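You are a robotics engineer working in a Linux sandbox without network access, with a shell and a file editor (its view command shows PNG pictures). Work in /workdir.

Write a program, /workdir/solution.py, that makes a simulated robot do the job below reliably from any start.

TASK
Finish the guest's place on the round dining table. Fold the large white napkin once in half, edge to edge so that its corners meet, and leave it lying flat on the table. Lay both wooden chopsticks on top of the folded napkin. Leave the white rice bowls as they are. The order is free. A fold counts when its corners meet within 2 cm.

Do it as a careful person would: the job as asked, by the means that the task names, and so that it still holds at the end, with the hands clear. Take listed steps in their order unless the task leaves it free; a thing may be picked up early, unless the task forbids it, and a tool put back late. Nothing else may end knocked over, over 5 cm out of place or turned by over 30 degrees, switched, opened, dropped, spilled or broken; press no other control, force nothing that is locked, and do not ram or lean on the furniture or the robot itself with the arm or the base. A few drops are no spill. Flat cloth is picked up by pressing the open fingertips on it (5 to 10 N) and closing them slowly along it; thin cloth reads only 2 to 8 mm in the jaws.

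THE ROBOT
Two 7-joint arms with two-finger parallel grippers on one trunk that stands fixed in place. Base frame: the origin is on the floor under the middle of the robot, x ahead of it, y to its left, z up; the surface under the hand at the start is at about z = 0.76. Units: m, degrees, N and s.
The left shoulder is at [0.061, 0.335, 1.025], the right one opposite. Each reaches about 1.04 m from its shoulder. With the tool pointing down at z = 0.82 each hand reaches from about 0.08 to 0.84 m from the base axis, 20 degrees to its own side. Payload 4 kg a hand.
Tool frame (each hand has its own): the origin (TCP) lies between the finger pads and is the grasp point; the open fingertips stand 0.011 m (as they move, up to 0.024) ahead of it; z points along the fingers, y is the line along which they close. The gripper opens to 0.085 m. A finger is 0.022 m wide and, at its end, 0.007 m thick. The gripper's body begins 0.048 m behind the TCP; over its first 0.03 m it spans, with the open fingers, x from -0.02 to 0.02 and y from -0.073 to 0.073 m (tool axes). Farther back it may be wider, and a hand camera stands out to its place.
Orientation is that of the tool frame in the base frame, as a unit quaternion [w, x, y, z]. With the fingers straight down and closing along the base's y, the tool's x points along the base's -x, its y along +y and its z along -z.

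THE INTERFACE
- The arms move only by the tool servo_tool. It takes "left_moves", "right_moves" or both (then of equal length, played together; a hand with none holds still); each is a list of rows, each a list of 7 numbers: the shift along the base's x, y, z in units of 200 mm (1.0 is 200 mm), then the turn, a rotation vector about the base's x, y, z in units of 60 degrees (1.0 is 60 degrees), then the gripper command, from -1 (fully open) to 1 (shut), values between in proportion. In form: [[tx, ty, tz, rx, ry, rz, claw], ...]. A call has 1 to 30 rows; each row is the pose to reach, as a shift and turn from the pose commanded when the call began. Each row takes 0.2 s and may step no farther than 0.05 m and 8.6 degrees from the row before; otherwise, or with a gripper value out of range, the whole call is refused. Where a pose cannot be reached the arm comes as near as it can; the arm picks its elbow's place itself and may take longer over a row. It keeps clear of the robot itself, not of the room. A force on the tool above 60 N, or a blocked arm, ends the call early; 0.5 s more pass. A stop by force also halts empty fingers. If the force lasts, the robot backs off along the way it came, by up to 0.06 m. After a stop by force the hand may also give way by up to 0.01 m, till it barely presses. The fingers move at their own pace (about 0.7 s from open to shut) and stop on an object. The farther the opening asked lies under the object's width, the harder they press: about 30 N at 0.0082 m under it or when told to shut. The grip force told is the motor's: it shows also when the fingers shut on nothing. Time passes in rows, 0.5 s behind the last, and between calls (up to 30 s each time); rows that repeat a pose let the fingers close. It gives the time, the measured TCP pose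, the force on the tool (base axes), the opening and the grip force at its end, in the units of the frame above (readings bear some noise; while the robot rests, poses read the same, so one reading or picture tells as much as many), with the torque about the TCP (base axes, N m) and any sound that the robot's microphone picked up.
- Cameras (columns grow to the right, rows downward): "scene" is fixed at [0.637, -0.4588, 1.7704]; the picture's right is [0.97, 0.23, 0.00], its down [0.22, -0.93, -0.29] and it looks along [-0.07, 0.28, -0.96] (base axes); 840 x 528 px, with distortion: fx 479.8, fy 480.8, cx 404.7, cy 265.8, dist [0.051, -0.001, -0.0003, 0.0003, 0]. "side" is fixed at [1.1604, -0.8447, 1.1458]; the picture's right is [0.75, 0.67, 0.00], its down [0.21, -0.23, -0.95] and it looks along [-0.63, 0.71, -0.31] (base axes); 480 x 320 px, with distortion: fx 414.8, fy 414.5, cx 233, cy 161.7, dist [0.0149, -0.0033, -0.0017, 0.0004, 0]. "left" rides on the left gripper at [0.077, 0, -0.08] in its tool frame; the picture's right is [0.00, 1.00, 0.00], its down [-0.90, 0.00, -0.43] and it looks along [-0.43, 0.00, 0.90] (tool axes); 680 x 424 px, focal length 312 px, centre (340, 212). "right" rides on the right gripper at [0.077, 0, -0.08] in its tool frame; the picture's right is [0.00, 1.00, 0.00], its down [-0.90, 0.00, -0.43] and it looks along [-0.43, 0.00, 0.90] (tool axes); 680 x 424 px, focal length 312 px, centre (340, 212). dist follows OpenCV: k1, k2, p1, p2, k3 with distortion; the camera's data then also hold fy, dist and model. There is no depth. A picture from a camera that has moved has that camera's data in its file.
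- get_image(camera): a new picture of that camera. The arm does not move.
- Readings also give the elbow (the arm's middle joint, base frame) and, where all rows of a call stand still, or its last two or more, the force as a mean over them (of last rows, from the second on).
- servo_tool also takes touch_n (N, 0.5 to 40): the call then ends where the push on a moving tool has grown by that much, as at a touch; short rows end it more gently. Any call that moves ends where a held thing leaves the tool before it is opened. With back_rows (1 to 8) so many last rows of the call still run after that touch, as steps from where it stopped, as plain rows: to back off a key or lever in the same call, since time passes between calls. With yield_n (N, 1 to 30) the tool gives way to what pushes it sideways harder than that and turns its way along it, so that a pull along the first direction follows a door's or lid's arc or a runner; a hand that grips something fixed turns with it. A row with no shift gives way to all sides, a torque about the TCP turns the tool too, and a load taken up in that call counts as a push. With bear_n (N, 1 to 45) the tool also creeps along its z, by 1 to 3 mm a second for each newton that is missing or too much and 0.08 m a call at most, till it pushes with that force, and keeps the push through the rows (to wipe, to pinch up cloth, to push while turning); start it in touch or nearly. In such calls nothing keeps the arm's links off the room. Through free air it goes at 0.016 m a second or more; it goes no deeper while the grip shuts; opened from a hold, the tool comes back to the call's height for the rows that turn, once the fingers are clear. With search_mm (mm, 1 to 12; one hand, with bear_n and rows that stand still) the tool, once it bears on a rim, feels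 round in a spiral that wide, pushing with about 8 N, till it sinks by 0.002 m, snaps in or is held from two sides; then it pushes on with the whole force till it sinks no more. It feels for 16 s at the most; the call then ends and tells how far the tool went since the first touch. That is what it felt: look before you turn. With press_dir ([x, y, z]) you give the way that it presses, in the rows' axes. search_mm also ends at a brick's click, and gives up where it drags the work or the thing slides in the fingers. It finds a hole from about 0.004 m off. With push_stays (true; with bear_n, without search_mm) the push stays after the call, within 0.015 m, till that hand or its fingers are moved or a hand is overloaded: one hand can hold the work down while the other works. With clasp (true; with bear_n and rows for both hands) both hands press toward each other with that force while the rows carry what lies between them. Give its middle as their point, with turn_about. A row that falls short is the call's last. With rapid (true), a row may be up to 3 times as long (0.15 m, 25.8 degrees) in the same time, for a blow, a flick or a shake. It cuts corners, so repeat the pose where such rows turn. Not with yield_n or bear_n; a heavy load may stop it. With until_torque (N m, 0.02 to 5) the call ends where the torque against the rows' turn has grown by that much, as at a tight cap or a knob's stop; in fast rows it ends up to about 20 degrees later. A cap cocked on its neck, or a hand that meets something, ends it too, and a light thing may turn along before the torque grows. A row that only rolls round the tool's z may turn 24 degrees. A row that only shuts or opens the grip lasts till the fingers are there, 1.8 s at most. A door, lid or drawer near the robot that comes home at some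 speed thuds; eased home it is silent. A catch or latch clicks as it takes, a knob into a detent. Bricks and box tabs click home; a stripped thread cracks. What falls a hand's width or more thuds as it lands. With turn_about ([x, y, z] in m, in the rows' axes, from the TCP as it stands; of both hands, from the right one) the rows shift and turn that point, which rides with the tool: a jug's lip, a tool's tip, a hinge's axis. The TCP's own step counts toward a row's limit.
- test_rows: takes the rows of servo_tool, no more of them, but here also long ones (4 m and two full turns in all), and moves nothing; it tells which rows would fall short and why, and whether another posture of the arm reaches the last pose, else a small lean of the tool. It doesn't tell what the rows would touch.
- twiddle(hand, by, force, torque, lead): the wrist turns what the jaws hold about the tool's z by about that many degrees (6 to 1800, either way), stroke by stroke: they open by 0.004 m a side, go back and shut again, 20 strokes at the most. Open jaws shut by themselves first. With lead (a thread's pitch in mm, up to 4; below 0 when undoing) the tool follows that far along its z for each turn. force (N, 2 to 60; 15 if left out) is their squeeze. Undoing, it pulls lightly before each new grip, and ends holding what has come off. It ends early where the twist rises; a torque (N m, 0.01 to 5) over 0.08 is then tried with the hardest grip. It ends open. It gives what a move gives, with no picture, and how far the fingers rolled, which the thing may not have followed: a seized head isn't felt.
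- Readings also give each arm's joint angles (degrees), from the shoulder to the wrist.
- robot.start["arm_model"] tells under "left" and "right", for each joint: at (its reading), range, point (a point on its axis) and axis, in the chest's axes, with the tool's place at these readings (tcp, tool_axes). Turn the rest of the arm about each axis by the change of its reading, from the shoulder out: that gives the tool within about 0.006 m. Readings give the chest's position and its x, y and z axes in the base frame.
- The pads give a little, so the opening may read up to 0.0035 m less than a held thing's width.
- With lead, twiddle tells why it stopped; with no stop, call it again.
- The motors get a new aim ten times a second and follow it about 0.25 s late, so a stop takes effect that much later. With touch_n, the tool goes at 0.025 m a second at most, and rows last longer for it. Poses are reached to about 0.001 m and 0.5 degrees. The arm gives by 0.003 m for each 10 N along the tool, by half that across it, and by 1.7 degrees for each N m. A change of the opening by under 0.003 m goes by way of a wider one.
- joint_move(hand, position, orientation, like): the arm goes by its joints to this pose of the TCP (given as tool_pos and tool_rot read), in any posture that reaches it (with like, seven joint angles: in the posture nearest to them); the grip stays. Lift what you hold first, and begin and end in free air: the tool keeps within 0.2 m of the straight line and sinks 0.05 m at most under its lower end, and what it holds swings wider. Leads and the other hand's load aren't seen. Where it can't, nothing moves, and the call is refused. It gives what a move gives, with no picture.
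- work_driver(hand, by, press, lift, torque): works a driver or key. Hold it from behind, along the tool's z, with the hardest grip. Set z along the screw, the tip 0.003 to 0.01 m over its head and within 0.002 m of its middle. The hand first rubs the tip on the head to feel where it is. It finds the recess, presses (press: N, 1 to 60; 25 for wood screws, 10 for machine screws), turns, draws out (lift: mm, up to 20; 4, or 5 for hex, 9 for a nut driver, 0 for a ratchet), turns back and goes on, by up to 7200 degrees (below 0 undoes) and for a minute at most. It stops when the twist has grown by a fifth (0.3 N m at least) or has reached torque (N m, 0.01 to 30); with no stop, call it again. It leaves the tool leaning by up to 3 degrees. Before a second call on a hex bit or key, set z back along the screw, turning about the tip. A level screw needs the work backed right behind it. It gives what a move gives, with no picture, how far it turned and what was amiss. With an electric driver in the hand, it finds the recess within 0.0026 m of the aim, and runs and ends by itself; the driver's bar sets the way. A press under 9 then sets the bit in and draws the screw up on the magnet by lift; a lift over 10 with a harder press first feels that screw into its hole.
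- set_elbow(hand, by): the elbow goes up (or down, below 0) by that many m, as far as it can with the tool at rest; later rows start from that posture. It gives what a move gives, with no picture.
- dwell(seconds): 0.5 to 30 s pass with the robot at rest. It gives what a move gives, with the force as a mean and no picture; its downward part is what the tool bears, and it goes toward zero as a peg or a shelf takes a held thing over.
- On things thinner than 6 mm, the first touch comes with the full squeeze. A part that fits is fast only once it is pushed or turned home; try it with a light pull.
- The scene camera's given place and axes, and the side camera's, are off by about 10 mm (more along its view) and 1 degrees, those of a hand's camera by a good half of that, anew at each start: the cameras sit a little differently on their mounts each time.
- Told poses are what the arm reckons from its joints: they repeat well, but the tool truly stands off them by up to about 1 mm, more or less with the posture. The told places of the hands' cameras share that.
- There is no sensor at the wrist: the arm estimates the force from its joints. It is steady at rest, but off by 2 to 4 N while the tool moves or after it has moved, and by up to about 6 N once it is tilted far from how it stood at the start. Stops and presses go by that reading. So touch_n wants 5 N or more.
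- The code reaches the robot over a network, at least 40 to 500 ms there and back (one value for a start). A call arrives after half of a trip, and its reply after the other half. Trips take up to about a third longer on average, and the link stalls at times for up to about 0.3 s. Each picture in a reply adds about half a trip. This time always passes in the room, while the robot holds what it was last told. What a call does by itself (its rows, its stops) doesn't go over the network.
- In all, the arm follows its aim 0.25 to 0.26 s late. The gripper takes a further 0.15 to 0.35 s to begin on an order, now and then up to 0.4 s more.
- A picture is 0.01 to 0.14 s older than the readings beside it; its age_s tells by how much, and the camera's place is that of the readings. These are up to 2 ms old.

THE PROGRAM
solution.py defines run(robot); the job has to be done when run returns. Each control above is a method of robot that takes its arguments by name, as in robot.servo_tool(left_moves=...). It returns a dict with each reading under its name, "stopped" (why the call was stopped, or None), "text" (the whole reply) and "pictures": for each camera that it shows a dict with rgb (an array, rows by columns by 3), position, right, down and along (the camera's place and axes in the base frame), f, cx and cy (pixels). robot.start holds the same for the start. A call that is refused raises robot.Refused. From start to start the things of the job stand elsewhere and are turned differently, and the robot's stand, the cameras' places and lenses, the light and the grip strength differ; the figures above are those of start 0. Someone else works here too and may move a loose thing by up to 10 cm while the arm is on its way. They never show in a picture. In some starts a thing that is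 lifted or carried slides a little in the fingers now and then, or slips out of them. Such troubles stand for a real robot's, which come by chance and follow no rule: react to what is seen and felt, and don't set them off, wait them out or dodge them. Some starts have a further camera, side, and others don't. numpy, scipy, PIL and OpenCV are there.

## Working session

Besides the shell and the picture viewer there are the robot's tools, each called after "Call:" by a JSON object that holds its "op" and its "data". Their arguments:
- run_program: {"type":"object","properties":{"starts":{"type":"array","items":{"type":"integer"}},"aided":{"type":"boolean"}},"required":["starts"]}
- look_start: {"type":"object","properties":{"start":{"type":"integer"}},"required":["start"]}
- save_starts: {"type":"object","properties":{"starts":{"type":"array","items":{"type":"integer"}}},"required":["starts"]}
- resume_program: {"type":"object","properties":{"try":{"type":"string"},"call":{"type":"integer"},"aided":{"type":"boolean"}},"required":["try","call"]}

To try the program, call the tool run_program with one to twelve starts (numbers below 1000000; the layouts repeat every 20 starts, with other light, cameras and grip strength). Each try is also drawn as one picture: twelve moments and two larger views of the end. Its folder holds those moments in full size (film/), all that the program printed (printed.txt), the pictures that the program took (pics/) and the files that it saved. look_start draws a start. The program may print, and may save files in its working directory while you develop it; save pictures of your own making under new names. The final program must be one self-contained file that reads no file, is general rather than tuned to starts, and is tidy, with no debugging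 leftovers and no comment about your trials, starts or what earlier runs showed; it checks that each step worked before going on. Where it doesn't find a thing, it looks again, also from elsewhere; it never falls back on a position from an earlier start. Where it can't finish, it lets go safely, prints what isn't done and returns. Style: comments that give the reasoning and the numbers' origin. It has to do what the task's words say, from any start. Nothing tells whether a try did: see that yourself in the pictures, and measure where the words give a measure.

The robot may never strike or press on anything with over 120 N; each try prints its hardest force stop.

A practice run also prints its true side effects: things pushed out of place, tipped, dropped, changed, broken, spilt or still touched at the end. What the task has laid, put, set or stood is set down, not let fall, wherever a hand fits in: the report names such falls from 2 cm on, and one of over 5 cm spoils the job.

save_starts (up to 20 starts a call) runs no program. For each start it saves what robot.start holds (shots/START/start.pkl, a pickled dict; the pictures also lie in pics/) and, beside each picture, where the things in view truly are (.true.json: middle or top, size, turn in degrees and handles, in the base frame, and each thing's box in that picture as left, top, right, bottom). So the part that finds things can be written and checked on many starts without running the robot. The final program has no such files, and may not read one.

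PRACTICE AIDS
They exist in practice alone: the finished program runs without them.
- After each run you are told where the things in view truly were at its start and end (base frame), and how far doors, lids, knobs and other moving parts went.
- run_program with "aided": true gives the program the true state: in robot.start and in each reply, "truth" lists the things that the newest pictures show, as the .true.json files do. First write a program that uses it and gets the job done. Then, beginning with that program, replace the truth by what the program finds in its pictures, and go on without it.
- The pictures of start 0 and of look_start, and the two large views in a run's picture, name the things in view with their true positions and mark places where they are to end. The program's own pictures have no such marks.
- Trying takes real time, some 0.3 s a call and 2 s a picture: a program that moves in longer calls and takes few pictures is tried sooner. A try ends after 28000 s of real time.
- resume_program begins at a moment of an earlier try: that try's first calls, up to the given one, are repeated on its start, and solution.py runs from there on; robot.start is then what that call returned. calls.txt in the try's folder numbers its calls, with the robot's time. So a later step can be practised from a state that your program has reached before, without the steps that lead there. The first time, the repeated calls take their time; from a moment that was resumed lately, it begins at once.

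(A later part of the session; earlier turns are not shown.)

```bash
cd /workdir; wc dev/main.py; cat dev/main.py | sed -n 1,520p
```

```text
  918  5497 44578 dev/main.py
"""Fold the napkin in half and lay both chopsticks on it.

Everything is found with the two hand cameras, which are first calibrated on the napkin's own
corners. Both hands pinch the near corners and carry them onto the far ones; then one hand lays
the chopsticks along the folded napkin. Units are m, degrees and N, in the base frame.
"""
from collections import namedtuple

import cv2
import numpy as np
from scipy.ndimage import gaussian_filter1d
from scipy.optimize import least_squares
from scipy.spatial.transform import Rotation as Rot

HANDS = ("left", "right")
SIDE = {"left": 1, "right": -1}
UP = np.array([0.0, 0.0, 1.0])

# The robot, from its description.
TABLE = 0.76
OPEN = 0.085
TIP = 0.024                 # nearly shut fingertips stand this far ahead of the TCP
FINGER = 0.007              # thickness of a fingertip
SHOULDER = {hand: np.array([0.061, 0.335 * SIDE[hand], 1.025]) for hand in HANDS}
WRIST = 0.3095 + TIP        # from the wrist's centre to the fingertips (arm model)
REACH = 0.70                # shoulder to wrist; the arm is straight at 0.73
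DOWN = Rot.from_matrix(np.diag([-1.0, 1.0, -1.0]))

# The things, as measured in the pictures.
CLOTH = TABLE + 0.001       # top of one layer of cloth
STICK_LENGTH = 0.25
STICK_RADIUS = 0.003        # at its middle
BOWL_RADIUS = 0.054
BOWL_HEIGHT = 0.059

# The pinch closes across the cloth's edge. What lies between the fingers is doubled over and has
# to spring open again on release, so the bite is little more than the least that buckles up.
BITE = 0.016
PINCH_OPENING = 0.024       # the bite, and 8 mm of bare table for the outer finger
PINCH_INSET = 0.014         # half a finger's width and a margin, from the corner's other edge
PINCH_FORCE = 7             # the middle of the 5 to 10 N that the task names
BRUSH_OPENING = 0.035       # frees the doubled bite on both sides
CORNER_GAP = 0.02           # the task's measure of a fold

STICK_OPENING = 0.024       # 8 mm to spare on either side of a chopstick
CARRY_HEIGHT = 0.042        # just over the 0.035 high glass turntable
LANES = (-0.015, 0.022)     # from the napkin's middle line; far enough apart for a finger between


class Trouble(Exception):
    """A step went wrong in a way that the program can't mend."""


Pose = namedtuple("Pose", "tip turn")            # the point between the fingertips, the tool's turn


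def unit(vector):
    return vector / np.linalg.norm(vector)


def at_height(point, z):
    return np.array([point[0], point[1], z])


def heading(direction):
    return np.degrees(np.arctan2(direction[1], direction[0]))


def about(axis, degrees):
    return Rot.from_rotvec(axis * np.radians(degrees))


# ---------------------------------------------------------------------------------------- seeing

class View:
    """A picture of a hand camera, with the geometry that maps the room into it."""

    def __init__(self, picture, camera, gripper):
        self.rgb = picture["rgb"].astype(np.float32)
        self.place = np.array(picture["position"])
        self.axes = np.array([picture[name] for name in ("right", "down", "along")])
        self.focal = picture["f"]
        self.centre = np.array([picture["cx"], picture["cy"]])
        self.camera = camera
        # The gripper's own parts are masked, with 15 px to spare for the camera's mounting.
        free = np.ones(self.rgb.shape[:2], np.uint8)
        for part in gripper:
            cv2.fillConvexPoly(free, cv2.convexHull(self.pixels(part).astype(np.int32)), 0)
        self.free = cv2.erode(free, disc(31)).astype(np.float32)

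    def pixels(self, points, mount=None):
        mount = self.camera.mount if mount is None else mount
        local = (points - self.place) @ self.axes.T - mount[:3]
        local = local @ Rot.from_rotvec(mount[3:]).as_matrix()
        return self.centre + self.focal * local[..., :2] / np.maximum(local[..., 2:], 1e-3)

    def sample(self, points):
        """The colours at a grid of points, and which of the points the picture shows."""
        pixels = self.pixels(points).astype(np.float32)
        return (cv2.remap(self.rgb, pixels, None, cv2.INTER_LINEAR),
                cv2.remap(self.free, pixels, None, cv2.INTER_LINEAR) > 0.99)

    def warmth(self, points):
        """Red against blue: about 0 for white, -0.15 for the table, 0.2 for wood."""
        rgb, seen = self.sample(points)
        rgb = cv2.GaussianBlur(rgb / self.camera.white, (0, 0), 0.6)
        return (rgb[..., 0] - rgb[..., 2]) / (rgb.sum(-1) + 0.25), seen


class Camera:
    """What is learnt about a hand camera: how it sits on its mount, and how it shows white."""

    def __init__(self):
        self.mount = np.zeros(6)                 # shift and rotation vector, in its own axes
        self.white = np.full(3, 160.0)


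def level_grid(middle, half, cell, z):
    """Points on a level square, x along the first index and y along the second."""
    steps = np.arange(-half, half, cell)
    x, y = np.meshgrid(middle[0] + steps, middle[1] + steps, indexing="ij")
    return np.stack([x, y, np.full_like(x, z)], -1)


def disc(cells):
    return cv2.getStructuringElement(cv2.MORPH_ELLIPSE, (cells, cells))


class Napkin:
    """The napkin's outline: a near and a far corner on each hand's side."""

    def __init__(self, near, far):
        self.near, self.far = near, far
        self.middle = np.mean([*near.values(), *far.values()], axis=0)
        across = near["left"] + far["left"] - near["right"] - far["right"]
        self.left = unit(at_height(across, 0))
        self.away = np.cross(self.left, UP)
        self.width = np.linalg.norm(across) / 2
        self.depth = {hand: (far[hand] - near[hand]) @ self.away for hand in HANDS}

    def inward(self, hand):
        return -SIDE[hand] * self.left

    def covers(self, points, margin):
        """Which of the points lie over the cloth, or within `margin` of it."""
        offset = points - self.middle
        return ((abs(offset @ self.away) < min(self.depth.values()) / 2 + margin)
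                & (abs(offset @ self.left) < self.width / 2 + margin))

    def corners(self):
        """Each corner, with the directions of the two edges that leave it."""
        return [(corner[hand], sign * self.away, self.inward(hand))
                for corner, sign in ((self.near, 1), (self.far, -1)) for hand in HANDS]

    @staticmethod
    def from_corners(points):
        """The inverse of corners()."""
        return Napkin(dict(zip(HANDS, points[:2])), dict(zip(HANDS, points[2:])))

    def upright(self, hand, extra=0):
        """Fingers down and closing across the near edge, the camera on the outer side."""
        return about(UP, heading(self.away) - SIDE[hand] * (90 + extra)) * DOWN


class Stick(namedtuple("Stick", "middle along length")):
    """A chopstick, or the part of one that a picture shows."""

    def points(self):
        return self.middle + np.outer(np.linspace(-0.5, 0.5, 21), self.along) * self.length

    def distance_to(self, points):
        offset = (points - self.middle) * [1, 1, 0]
        along = np.clip(offset @ self.along, -self.length / 2, self.length / 2)
        return np.linalg.norm(offset - along[..., None] * self.along, axis=-1)

    def in_line_with(self, other):
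        """Whether the other lies on this one's line, to within a stick's thickness."""
        return abs((other.points() - self.middle) @ np.cross(UP, self.along)).max() < 2 * STICK_RADIUS

    def facing(self, direction):
        return self._replace(along=self.along if self.along @ direction > 0 else -self.along)

    def is_whole(self):
        return self.length > 0.88 * STICK_LENGTH

    def lies_on(self, napkin):
        """Whole and lengthwise on the folded napkin, with no end more than 15 mm beyond it."""
        return (self.is_whole() and napkin.covers(self.points(), 0.015).all()
                and abs(self.along @ napkin.away) < 0.2)

    def grip_turn(self):
        """Fingers down and closing across the stick."""
        return about(UP, heading(self.along)) * DOWN


def find_outline(views):
    """The napkin, to about a centimetre, as a large white rectangle; None if there is none."""
    cell = 0.003
    points = level_grid((0.65, 0), 0.45, cell, CLOTH)
    white = np.full(points.shape[:2], np.inf)
    for view in views:
        rgb, seen = view.sample(points)
        red = cv2.GaussianBlur(rgb[..., 0], (0, 0), 1) * seen       # the table is darkest in red
        level = max(cv2.erode(red, disc(13), borderValue=0).max(), 1)
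        # Glare on the table moves from view to view, so the darkest of the views is kept.
        white = np.where(seen, np.minimum(white, red / level), white)
    best, best_fill = None, 0.8
    for threshold in (0.5, 0.58, 0.66, 0.74):
        mask = (np.isfinite(white) & (white > threshold)).astype(np.uint8)
        mask = cv2.morphologyEx(mask, cv2.MORPH_OPEN, disc(5))
        mask = cv2.morphologyEx(mask, cv2.MORPH_CLOSE, disc(7))     # bridges chopsticks lying on it
        mask = cv2.morphologyEx(mask, cv2.MORPH_OPEN, disc(11))     # parts it from glare and floor
        for contour in cv2.findContours(mask, cv2.RETR_EXTERNAL, cv2.CHAIN_APPROX_SIMPLE)[0]:
            box = cv2.minAreaRect(contour)
            short, long = sorted(np.array(box[1]) * cell)
            if short < 0.09 or not 0.2 < long < 0.4:
                continue
            inside = cv2.drawContours(np.zeros_like(mask), [contour], 0, 1, cv2.FILLED)
            around = white[cv2.dilate(inside, disc(13)) > cv2.dilate(inside, disc(7))]
            fill = cv2.contourArea(contour) / np.prod(box[1])
            if fill > best_fill and np.mean(around < threshold) > 0.85:
                best, best_fill = box, fill
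    if best is None:
        return None
    corners = [points[0, 0] + cell * np.array([i, j, 0]) for j, i in cv2.boxPoints(best)]
    away = max((unit(corners[k] - corners[k - 1]) for k in range(4)), key=lambda side: side[0])
    return Napkin.from_corners(sorted(corners, key=lambda corner: corner @ (10 * away - np.cross(UP, away))))


def find_edge(view, start, along, outward, reach):
    """A bright-to-dark edge within `reach` of a short line, as a point and a direction, or None."""
    step = 0.0005
    lengthwise = np.linspace(0.005, 0.041, 19)
    crosswise = np.arange(-reach - 0.01, reach + 0.01, step)
    rgb, seen = view.sample(start + lengthwise[:, None, None] * along + crosswise[:, None] * outward)
    grey = rgb.mean(-1)
    blur = max(0.8 * np.linalg.norm(view.place - start) / view.focal / step, 1)   # 0.8 px
    drop = np.maximum(-2.5 * blur * gaussian_filter1d(grey, blur, axis=1, order=1), 0) * seen

    # Of all nearly parallel lines take the one with the steadiest drop, then refine each sample.
    offsets, slopes = np.meshgrid(np.arange(-reach, reach, step), np.linspace(-0.25, 0.25, 21))
    lines = offsets.reshape(-1, 1) + slopes.reshape(-1, 1) * (lengthwise - lengthwise.mean())
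    lines = np.round((lines - crosswise[0]) / step).astype(int)
    rows = np.arange(len(lengthwise))
    line = lines[np.sqrt(drop)[rows, lines].sum(1).argmax()]
    half = int(2 * blur) + 1
    window = rows[:, None], np.clip(line[:, None] + np.arange(-half, half + 1), 0, len(crosswise) - 1)
    peak = drop[window].max(1)
    weight = np.maximum(drop[window] - peak[:, None] / 2, 0) + 1e-9
    found = (weight * crosswise[window[1]]).sum(1) / weight.sum(1)
    good = (peak > 0.12 * np.median(grey[window][:, 0])) & seen[window].all(1)
    if good.mean() < 0.7:
        return None
    slope, offset = np.polyfit(lengthwise[good], found[good], 1)
    return start + offset * outward, unit(along + slope * outward)


def find_corner(view, guess, first, second, reach=0.026):
    """The cloth's corner near `guess`, whose edges run along `first` and `second`, or None."""
    corner = guess
    # The wide search starts far enough along the edge to be on it; the narrow one, at the corner.
    for distance, skip in ((reach, reach - 0.004), (0.008, 0)):
        one = find_edge(view, corner + skip * first, first, -second, distance)
        if one is None:
            return None
        other = find_edge(view, one[0] + ((corner - one[0]) @ first) * one[1], second, -first, distance)
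        if other is None:
            return None
        lengths = np.linalg.lstsq(np.array([one[1], -other[1]]).T, other[0] - one[0], rcond=None)[0]
        corner = one[0] + lengths[0] * one[1]
    return corner


def sharpen(napkin, views):
    """The outline with each corner measured in the nearest view that shows it well."""
    corners = []
    for guess, first, second in napkin.corners():
        nearest = sorted(views, key=lambda view: np.linalg.norm(view.place - guess))
        found = (find_corner(view, guess, first, second) for view in nearest)
        corners.append(next((corner for corner in found if corner is not None), guess))
    return Napkin.from_corners(corners)


def fit_mount(views, napkin):
    """The mounting with which one camera's views agree on the corners; None if none fits."""
    sightings = []
    for view in views:
        for index, (guess, first, second) in enumerate(napkin.corners()):
            corner = find_corner(view, guess, first, second)
            if corner is not None:
                sightings.append((view, index, view.pixels(corner)))
    guesses = np.array([corner[0] for corner in napkin.corners()])

    def misfit(unknowns):
        # Each term is divided by its spread: 0.3 px for a sighting, the told 5 mm and 0.6 degrees
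        # for the mount, 1 mm for the height of a lying corner.
        mount, corners = unknowns[:6], unknowns[6:].reshape(4, 3)
        return np.concatenate(
            [(view.pixels(corners[index], mount) - pixel) / 0.3 for view, index, pixel in sightings]
            + [mount[:3] / 0.005, mount[3:] / 0.01, ((corners - guesses) / [0.05, 0.05, 0.001]).ravel()])

    fit = least_squares(misfit, np.append(np.zeros(6), guesses), loss="cauchy", f_scale=3, x_scale=0.005)
    agreeing = np.hypot(*fit.fun[:2 * len(sightings)].reshape(-1, 2).T) < 4
    return fit.x[:6] if agreeing.sum() >= max(7, 0.75 * len(sightings)) else None


def find_sticks(view, middle, half):
    """Thin straight wooden things in a square of the table, whole or as far as they are seen."""
    cell = 0.0015
    points = level_grid(middle, half, cell, TABLE + STICK_RADIUS)
    warmth, seen = view.warmth(points)
    ridge = cv2.morphologyEx(warmth.astype(np.float32), cv2.MORPH_TOPHAT, disc(15))
    mask = (seen & (warmth > 0.04) & (ridge > 0.06)).astype(np.uint8)
    sticks = []
    for _ in range(8):
        lines = cv2.HoughLines(mask, 2, np.pi / 360, 60)
        if lines is None:
            break
        distance, angle = lines[0, 0, :2]
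        cells = np.argwhere(mask)
        places = points[tuple(cells.T)]
        member = abs(cells @ [np.sin(angle), np.cos(angle)] - distance) < 0.005 / cell
        for _ in range(3):
            centre = places[member].mean(0)
            along = np.linalg.svd(places[member] - centre, full_matrices=False)[2][0]
            position = (places - centre) @ along
            member = abs((places - centre) @ np.cross(UP, along)) < 0.006
            # Only the longest unbroken stretch of the line is one thing.
            ordered = np.sort(position[member])
            stretch = max(np.split(ordered, np.flatnonzero(np.diff(ordered) > 0.02) + 1), key=len)
            member &= (position >= stretch[0]) & (position <= stretch[-1])
        mask[tuple(cells[member].T)] = 0
        length = stretch[-1] - stretch[0]
        if 0.07 < length < 1.2 * STICK_LENGTH and np.percentile(warmth[tuple(cells[member].T)], 75) > 0.12:
            sticks.append(Stick(centre + along * (stretch[0] + stretch[-1]) / 2, along, length))
    return sticks


def find_bowls(view, middle, half):
    """The middles of bright circles of a bowl's size, at the height of its rim."""
    cell = 0.002
    points = level_grid(middle, half, cell, TABLE + BOWL_HEIGHT)
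    rgb, seen = view.sample(points)
    light = np.log(cv2.GaussianBlur(rgb[..., 0], (0, 0), 0.7) + 10)
    votes = np.zeros(light.shape)
    angles = np.linspace(0, 2 * np.pi, 36, endpoint=False)

    def shifted(image, radius, angle):
        shift = -np.round(radius / cell * np.array([np.cos(angle), np.sin(angle)])).astype(int)
        return np.roll(image, shift, (0, 1))

    for angle in angles:
        inner, outer = (BOWL_RADIUS - 0.005, angle), (BOWL_RADIUS + 0.005, angle)
        votes += (shifted(light, *inner) - shifted(light, *outer) > 0.25) & shifted(seen, *outer)
    # A straight edge or a corner follows no more than a third of the circle.
    count, _, _, centres = cv2.connectedComponentsWithStats((votes > 0.7 * len(angles)).astype(np.uint8))
    return [points[0, 0] + cell * np.array([i, j, 0]) for j, i in centres[1:count]]


# ---------------------------------------------------------------------------------------- moving

def reaching(hand, tip, turn, outward=None):
    """The pose, with the fingers leaning outward as far as it takes to bring the tip in reach."""
    axis = unit(np.cross(tip - SHOULDER[hand] if outward is None else outward, UP))
    for lean in range(36):
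        leaning = about(axis, lean) * turn
        if np.linalg.norm(tip - WRIST * leaning.apply(UP) - SHOULDER[hand]) <= REACH:
            break
    return Pose(tip, leaning)


def gripper_parts(pose, width):
    """The corners of four convex shapes that hold the two fingers and their linkages."""
    end = -0.013 * (width / OPEN) ** 2          # the fingertips draw back as they open
    inner = width / 2
    finger = [(0.011, inner, end), (0.011, inner + FINGER, end), (0.014, inner + 0.015, end - 0.018),
              (0.014, inner, end - 0.05), (0.014, inner + 0.015, end - 0.05)]
    linkage = [(0.02, inner, end - 0.05), (0.02, inner + 0.032, end - 0.05),
               (0.02, 0.7 * inner, -0.075), (0.02, 0.073, -0.075)]
    return [pose.tip + pose.turn.apply([(face * x, side * y, z) for x, y, z in part for face in (-1, 1)])
            for part in (finger, linkage) for side in (-1, 1)]


class Arms:
    """The robot's two hands, moved by the point between their fingertips."""

    def __init__(self, robot):
        self.robot = robot
        self.readings = robot.start
        self.opening = {hand: OPEN for hand in HANDS}        # as commanded
        self.camera = {hand: Camera() for hand in HANDS}
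        self.table = {hand: TABLE for hand in HANDS}         # as each hand has last felt it

    def pose(self, hand):
        w, x, y, z = self.readings[hand + "_tool_rot"]
        turn = Rot.from_quat([x, y, z, w])
        return Pose(self.readings[hand + "_tool_pos"] + TIP * turn.apply(UP), turn)

    def width(self, hand):
        return self.readings[hand + "_gripper_width"]

    def holds(self, hand):
        """On nothing the fingers shut to 0; even a thin bite of cloth keeps them 0.4 mm apart."""
        return self.opening[hand] == 0 and self.width(hand) > 0.0002

    def look(self, hand):
        picture = self.robot.get_image(camera=hand)["pictures"][hand]
        return View(picture, self.camera[hand], gripper_parts(self.pose(hand), self.width(hand)))

    def play(self, paths, **options):
        """Runs a list of (pose, opening) for each hand; gives the reason if it was stopped."""
        for first in range(0, len(next(iter(paths.values()))), 30):
            moves = {}
            for hand, path in paths.items():
                now = self.pose(hand)
                moves[hand + "_moves"] = [
                    [*((pose.tip - now.tip - TIP * (pose.turn.apply(UP) - now.turn.apply(UP))) / 0.2).tolist(),
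                     *((pose.turn * now.turn.inv()).as_rotvec(degrees=True) / 60).tolist(),
                     1 - 2 * opening / OPEN]
                    for pose, opening in path[first:first + 30]]
                self.opening[hand] = path[-1][1]
            self.readings = self.robot.servo_tool(**moves, **options)
            if self.readings["stopped"]:
                return self.readings["stopped"]
        return None

    def move(self, *goals, opening=None, step=0.04, **options):
        """Goes straight to each {hand: pose} in turn; gives the reason if it was stopped."""
        last = {hand: self.pose(hand) for hand in goals[0]}
        paths = {hand: [] for hand in last}
        for goal in goals:
            shifts = {hand: goal[hand].tip - last[hand].tip for hand in last}
            turns = {hand: (goal[hand].turn * last[hand].turn.inv()).as_rotvec() for hand in last}
            rows = 1 + int(max(max(np.linalg.norm(shifts[hand]) / step,
                                   np.degrees(np.linalg.norm(turns[hand])) / 7.5) for hand in last))
            for hand, (tip, turn) in last.items():
                paths[hand] += [(Pose(tip + part * shifts[hand], Rot.from_rotvec(part * turns[hand]) * turn),
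                                 self.opening[hand] if opening is None else opening)
                                for part in np.arange(1, rows + 1) / rows]
            last = goal
        return self.play(paths, **options)

    def travel(self, goal, **options):
        """A move through free air. Only cloth that drops off a finger is no reason to give up."""
        stopped = self.move(goal, **options)
        if stopped and "left the tool" in stopped:
            stopped = self.move(goal, **options)
        if stopped:
            raise Trouble("the arm was stopped: " + stopped)

    def grip(self, hands, openings, **options):
        """Sets the fingers to each of the openings in turn, a row for each, in place."""
        return self.play({hand: [(self.pose(hand), opening) for opening in openings] for hand in hands},
                         **options)

    def raised(self, hand, height):
        """The present pose, with the fingertips at least this high over the table."""
        tip, turn = self.pose(hand)
        return reaching(hand, at_height(tip, max(tip[2], TABLE + height)), turn)

    def let_go(self):
        """Sets down whatever the hands hold, opens them and lifts them clear of the table."""
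        for hand in filter(self.holds, HANDS):
            tip, turn = self.pose(hand)
            self.move({hand: Pose(at_height(tip, min(tip[2], self.table[hand] + 0.008)), turn)}, touch_n=6)
        shut = [hand for hand in HANDS if self.opening[hand] == 0]
        if shut:
            self.grip(shut, [STICK_OPENING] * 2)
        self.travel({hand: self.raised(hand, 0.1) for hand in HANDS}, step=0.02)

    def take_posture(self, hand, pose):
        """Goes to a pose with the elbow up and the last joint well inside its range."""
        bearing = -SIDE[hand] * heading(pose.tip - SHOULDER[hand])
        yaw = -SIDE[hand] * heading(-pose.turn.apply([1, 0, 0]))
        self.readings = self.robot.joint_move(
            hand=hand, position=(pose.tip - TIP * pose.turn.apply(UP)).tolist(),
            orientation=np.roll(pose.turn.as_quat(), 1).tolist(),
            like=[bearing, 30, 0, 80, 0, 70, yaw - 180 - bearing])
        if self.readings["stopped"]:
            raise Trouble("the arm was stopped: " + self.readings["stopped"])


def lookout(hand, x, y, height):
    """A pose to look from, pointing a little ahead, with the camera on the hand's outer side."""
    turn = Rot.from_euler("zy", [-90 * SIDE[hand], -15], degrees=True) * DOWN
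    return reaching(hand, np.array([x, y, TABLE + height]), turn)


def parked(hand):
    return lookout(hand, 0.48, 0.3 * SIDE[hand], 0.3)


def alone(hand, pose):
    """A goal for one hand, with the other out of its way."""
    return {each: pose if each == hand else parked(each) for each in HANDS}


# ------------------------------------------------------------------------------------ the napkin

def look_for_napkin(arms):
    """The napkin's outline and the views that gave it, from one pair of lookouts or more."""
    earlier = []
    for x, y, spread, height in ((0.55, 0, 0.15, 0.33), (0.63, 0, 0.12, 0.3), (0.57, 0.14, 0.15, 0.33),
                                 (0.57, -0.14, 0.15, 0.33), (0.48, 0, 0.22, 0.38)):
        arms.travel({hand: lookout(hand, x, y + SIDE[hand] * spread, height) for hand in HANDS}, opening=OPEN)
        views = [arms.look(hand) for hand in HANDS]
        for chosen in (views + earlier, views) if earlier else (views,):
            napkin = find_outline(chosen)
            if napkin:
                return sharpen(napkin, chosen), views
        earlier = views
    raise Trouble("the napkin was not found")


def calibrate(arms):
    """Learns each camera's mounting and white from the open napkin. Gives it and two close views.

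    The cameras sit some 5 mm off, and the pinch has to be right to 2 mm. Views with the hand
    turned tell a shift of the camera from a shift of the napkin; views from two heights, its tilt.
    """
```

```bash
cd /workdir; ls runs | tail -30; cat runs/017_start6/out.txt | tail -70; cat dev/x4.py
```

```text
015_start3
015_start4
015_start5
015_start6
015_start7
015_start8
016_start0
016_start1
016_start10
016_start11
016_start12
016_start2
016_start3
016_start4
016_start5
016_start6
016_start7
016_start8
017_start13
017_start14
017_start15
017_start16
017_start17
017_start18
017_start19
017_start2
017_start4
017_start5
017_start6
017_start9
 31 carry_over/move                   t 61 l [775.7, 133.0, 795.1] Fz -0 w 35.4 g 0 r [725.1, -123.1, 792.2] Fz -0 w 35.7 g 0 | top 0.772 L [-1  2  7] R [-13  -3   7]
 32 carry_over/move                   t 64 l [816.9, 127.0, 794.6] Fz 0 w 35.4 g 0 r [766.7, -129.9, 791.6] Fz -0 w 35.7 g 0 | top 0.772 L [0 2 6] R [-6 -4  8]
 33 travel/move                       t 65 l [817.2, 126.6, 812.9] Fz 0 w 35.4 g 0 r [766.4, -129.9, 814.7] Fz 0 w 35.7 g 0 | top 0.772 L [0 2 6] R [-6 -4  8]
 34 carry_over/move                   t 66 l [775.1, 133.9, 818.0] Fz 0 w 35.4 g 0 r [724.8, -123.9, 815.0] Fz -1 w 35.7 g 0 | top 0.772 L [0 2 6] R [-6 -4  8]
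 35 carry_over/move                   t 70 l [816.9, 126.8, 793.3] Fz -0 w 35.4 g 0 r [767.6, -129.8, 790.9] Fz -0 w 35.7 g 0 | top 0.772 L [1 2 5] R [-4 -4  7]
 36 travel/move                       t 71 l [817.3, 126.7, 812.6] Fz -0 w 35.4 g 0 r [766.9, -129.4, 813.3] Fz 0 w 35.7 g 0 | top 0.772 L [1 2 5] R [-4 -4  7]
 37 travel/move                       t 73 l [816.0, 126.3, 882.9] Fz -2 w 35.4 g 0 r [766.0, -130.4, 882.4] Fz -1 w 35.7 g 0
 38 travel/move                       t 76 l [544.7, 149.6, 1111.8] Fz -0 w 85.3 g 0 r [544.2, -149.6, 1113.8] Fz 2 w 85.3 g 0
 39 look_for_napkin/look              left
 40 look_for_napkin/look              right
gap True 0.008157045351663561 {'left': np.float64(0.14131023866768308), 'right': np.float64(0.14118349280243142)} {'left': np.float64(0.28873842612474937), 'right': np.float64(0.28101760717469093)}
 41 travel/move                       t 81 l [474.3, 300.5, 1083.5] Fz -1 w 85.3 g 0 r [650.8, -217.7, 1024.9] Fz -1 w 85.3 g 0
 42 study_stick/look                  right
laid []
move Study(hand='right', stick=Stick(middle=array([ 0.5705, -0.2308,  0.763 ]), along=array([-0.988 , -0.1541,  0.    ]), length=np.float64(0.2549998129897875)), others=[Stick(middle=array([ 0.6969, -0.3144,  0.763 ]), along=array([0.9714, 0.2373, 0.    ]), length=np.float64(0.18951920961242325))], bowls=[]) 0.0
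 43 travel/move                       t 83 r [570.4, -231.6, 857.8] Fz -1 w 85.3 g 0
 44 pick_stick/look                   right
 45 pick_stick/grip                   t 85 r [570.5, -231.1, 857.9] Fz -1 w 23.5 g 0
 46 pick_stick/move                   t 88 r [570.7, -230.8, 795.9] Fz -0 w 23.5 g 0
 47 pick_stick/move                   t 90 r [570.3, -230.7, 784.1] Fz -0 w 23.5 g 0 STOP stopped in row 1 (right hand): the force on the tool changed by as muc
 48 travel/move                       t 91 r [570.2, -230.8, 786.1] Fz 0 w 23.5 g 0
 49 pick_stick/grip                   t 92 r [570.3, -230.8, 786.3] Fz -0 w 7.1 g 39
 50 lay_stick/move                    t 98 r [687.1, 15.7, 825.7] Fz -0 w 7.1 g 39
 51 lay_stick/move                    t 100 r [686.8, 14.4, 790.2] Fz 0 w 7.1 g 38
 52 lay_stick/grip                    t 102 r [686.9, 14.5, 790.6] Fz 0 w 16.0 g 0
 53 travel/move                       t 104 l [474.2, 300.6, 1083.6] Fz 2 w 85.3 g 0 r [686.2, 13.5, 884.6] Fz 0 w 16.0 g 0
 54 travel/move                       t 107 l [543.4, 151.3, 1113.1] Fz 1 w 85.3 g 0 r [544.0, -148.6, 1111.7] Fz -1 w 85.3 g 0
 55 look_for_napkin/look              left
 56 look_for_napkin/look              right
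 57 travel/move                       t 110 l [473.8, 298.1, 1083.7] Fz -0 w 85.3 g 0 r [691.0, -19.2, 1025.1] Fz 2 w 85.3 g 0
 58 study_stick/look                  right
laid []
move Study(hand='right', stick=Stick(middle=array([0.6889, 0.013 , 0.763 ]), along=array([-0.2255,  0.9742, -0.    ]), length=np.float64(0.2525173195252094)), others=[], bowls=[]) 0.0
 59 travel/move                       t 113 r [686.9, 11.1, 857.8] Fz -0 w 85.3 g 0
 60 pick_stick/look                   right
 61 pick_stick/grip                   t 115 r [686.9, 11.2, 857.3] Fz -0 w 24.5 g 0
 62 pick_stick/move                   t 118 r [686.7, 12.4, 796.0] Fz 1 w 24.5 g 0
 63 pick_stick/move                   t 120 r [688.2, 12.3, 786.6] Fz 1 w 24.5 g 0 STOP stopped in row 1 (right hand): the force on the tool changed by as muc
 64 travel/move                       t 120 r [687.9, 12.3, 788.9] Fz -1 w 24.5 g 0
 65 pick_stick/grip                   t 122 r [688.0, 12.3, 789.0] Fz -1 w 7.1 g 38
 66 lay_stick/move                    t 124 r [685.4, 15.5, 825.7] Fz -0 w 7.1 g 38
 67 lay_stick/move                    t 126 r [686.3, 15.3, 790.1] Fz -1 w 7.1 g 39
 68 lay_stick/grip                    t 128 r [686.2, 15.4, 790.5] Fz -0 w 16.0 g 0
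 69 travel/move                       t 130 l [473.0, 298.7, 1083.5] Fz 1 w 85.3 g 0 r [685.8, 15.1, 884.1] Fz 1 w 16.0 g 0
 70 travel/move                       t 133 l [544.0, 150.1, 1113.3] Fz -0 w 85.3 g 0 r [543.4, -149.6, 1111.7] Fz 1 w 85.3 g 0
 71 look_for_napkin/look              left
 72 look_for_napkin/look              right
 73 travel/move                       t 136 l [473.8, 300.3, 1083.5] Fz 0 w 85.3 g 0 r [554.5, -360.7, 1113.2] Fz -1 w 85.3 g 0
 74 sight_sticks/look                 right
 75 travel/move                       t 140 l [474.0, 300.1, 1083.3] Fz 0 w 85.3 g 0 r [767.7, -294.5, 1023.6] Fz 0 w 85.3 g 0
 76 study_stick/look                  right
laid [Stick(middle=array([0.6904, 0.0206, 0.763 ]), along=array([0.2087, 0.978 , 0.    ]), length=np.float64(0.23593097479216404))]
move Study(hand='right', stick=Stick(middle=array([ 0.7244, -0.3072,  0.763 ]), along=array([-0.9713, -0.238 ,  0.    ]), length=np.float64(0.2510113626678724)), others=[Stick(middle=array([ 0.6727, -0.0572,  0.763 ]), along=array([0.2016, 0.9795, 0.    ]), length=np.float64(0.10180574928643446))], bowls=[]) 0.0
 77 travel/move                       t 142 r [725.0, -306.7, 857.9] Fz -0 w 85.3 g 0
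 78 pick_stick/look                   right
 79 pick_stick/grip                   t 145 r [724.2, -307.8, 858.4] Fz -0 w 24.5 g 0
 80 pick_stick/move                   t 148 r [724.2, -307.6, 796.3] Fz 0 w 24.5 g 0
 81 pick_stick/move                   t 149 r [724.4, -307.1, 784.1] Fz 1 w 24.5 g 0 STOP stopped in row 1 (right hand): the force on the tool changed by as muc
 82 travel/move                       t 150 r [724.6, -307.0, 786.4] Fz 0 w 24.5 g 0
 83 pick_stick/grip                   t 152 r [724.5, -307.0, 786.3] Fz -0 w 6.8 g 38
 84 lay_stick/move                    t 159 r [717.8, 8.6, 825.6] Fz 0 w 6.8 g 39
 85 lay_stick/move                    t 160 r [720.3, 8.8, 825.5] Fz -1 w 6.8 g 39
 86 lay_stick/move                    t 161 r [719.0, 9.0, 810.1] Fz 1 w 6.8 g 39 STOP stopped in row 1 (right hand): the force on the tool changed by as muc
 87 lay_stick/grip                    t 163 r [719.4, 9.5, 810.6] Fz 1 w 16.0 g 0
 88 travel/move                       t 164 l [473.9, 300.1, 1083.2] Fz 1 w 85.3 g 0 r [718.7, 8.6, 883.9] Fz 2 w 16.0 g 0
 89 travel/move                       t 167 l [544.1, 150.1, 1113.3] Fz -1 w 85.3 g 0 r [544.0, -150.1, 1112.4] Fz -0 w 85.3 g 0
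 90 look_for_napkin/look              left
 91 look_for_napkin/look              right
laid [Stick(middle=array([0.7263, 0.0069, 0.763 ]), along=array([ 0.1722,  0.9851, -0.    ]), length=np.float64(0.24686072974643666)), Stick(middle=array([0.6905, 0.0227, 0.763 ]), along=array([ 0.2091,  0.9779, -0.    ]), length=np.float64(0.2285961610102283))]
Done: the napkin is folded and both chopsticks lie on it.
# provoked chopstick troubles
VAR={2:('drop',1,0.6),4:('drop',1,0.85),5:('slide',0,0.06),6:('skew',0,25),9:('none',9,0),17:('none',9,0),13:('drop',1,0.7),14:('drop',0,0.7),15:('skew',1,40),16:('slide',0,-0.04),18:('drop',0,0.1),19:('drop',1,0.95),
}
def _setup(R):
    global lay_stick,fold_napkin,study_stick
    V=VAR[ident(R)]; print('note',V); n=[-1]; _lay=lay_stick; _fold=fold_napkin; _study=study_stick; arm=[False]
    def lay(arms,study,offset,goal):
        n[0]+=1
        if V[0]!='stray' and n[0]==V[1]:
            if V[0]=='slide': offset+=V[2]
            if V[0]=='skew': goal=goal._replace(along=about(UP,V[2]).apply(goal.along))
            arm[0]=V[0]=='drop'
        return _lay(arms,study,offset,goal)
    lay_stick=lay
    def hook(s,name,kw):
        if arm[0]:
            arm[0]=False; rows=kw['right_moves']; k=int(V[2]*len(rows))
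            kw['right_moves']=rows[:k]+[rows[k][:6]+[0.5]]*2
            s._r.servo_tool(**kw); kw['right_moves']=[[0]*6+[1]]*2; drop[0]=True
        return kw
    drop=[False]; R.hook=hook
    _play=Arms.play
    def play(self,paths,**o):
        r=_play(self,{h:p[:28] if arm[0] else p for h,p in paths.items()},**o); return r
    Arms.play=play
    if V[0]=='moved':
        k=[0]
        def study(arms,stick,napkin):
            r=_study(arms,stick,napkin); k[0]+=1
            return r._replace(stick=r.stick._replace(middle=r.stick.middle+[0,V[2],0])) if k[0]==1 else r
        study_stick=study
    if V[0]=='stray':
        def fold(arms,home,views):
            _,st=next_stick(arms,home,views)
            move_stick(arms,st,Stick(home.middle+V[1]*home.away+V[2]*home.left,about(UP,V[3]).apply(-home.away),.25))
            return _fold(arms,*calibrate(arms))
        fold_napkin=fold
```

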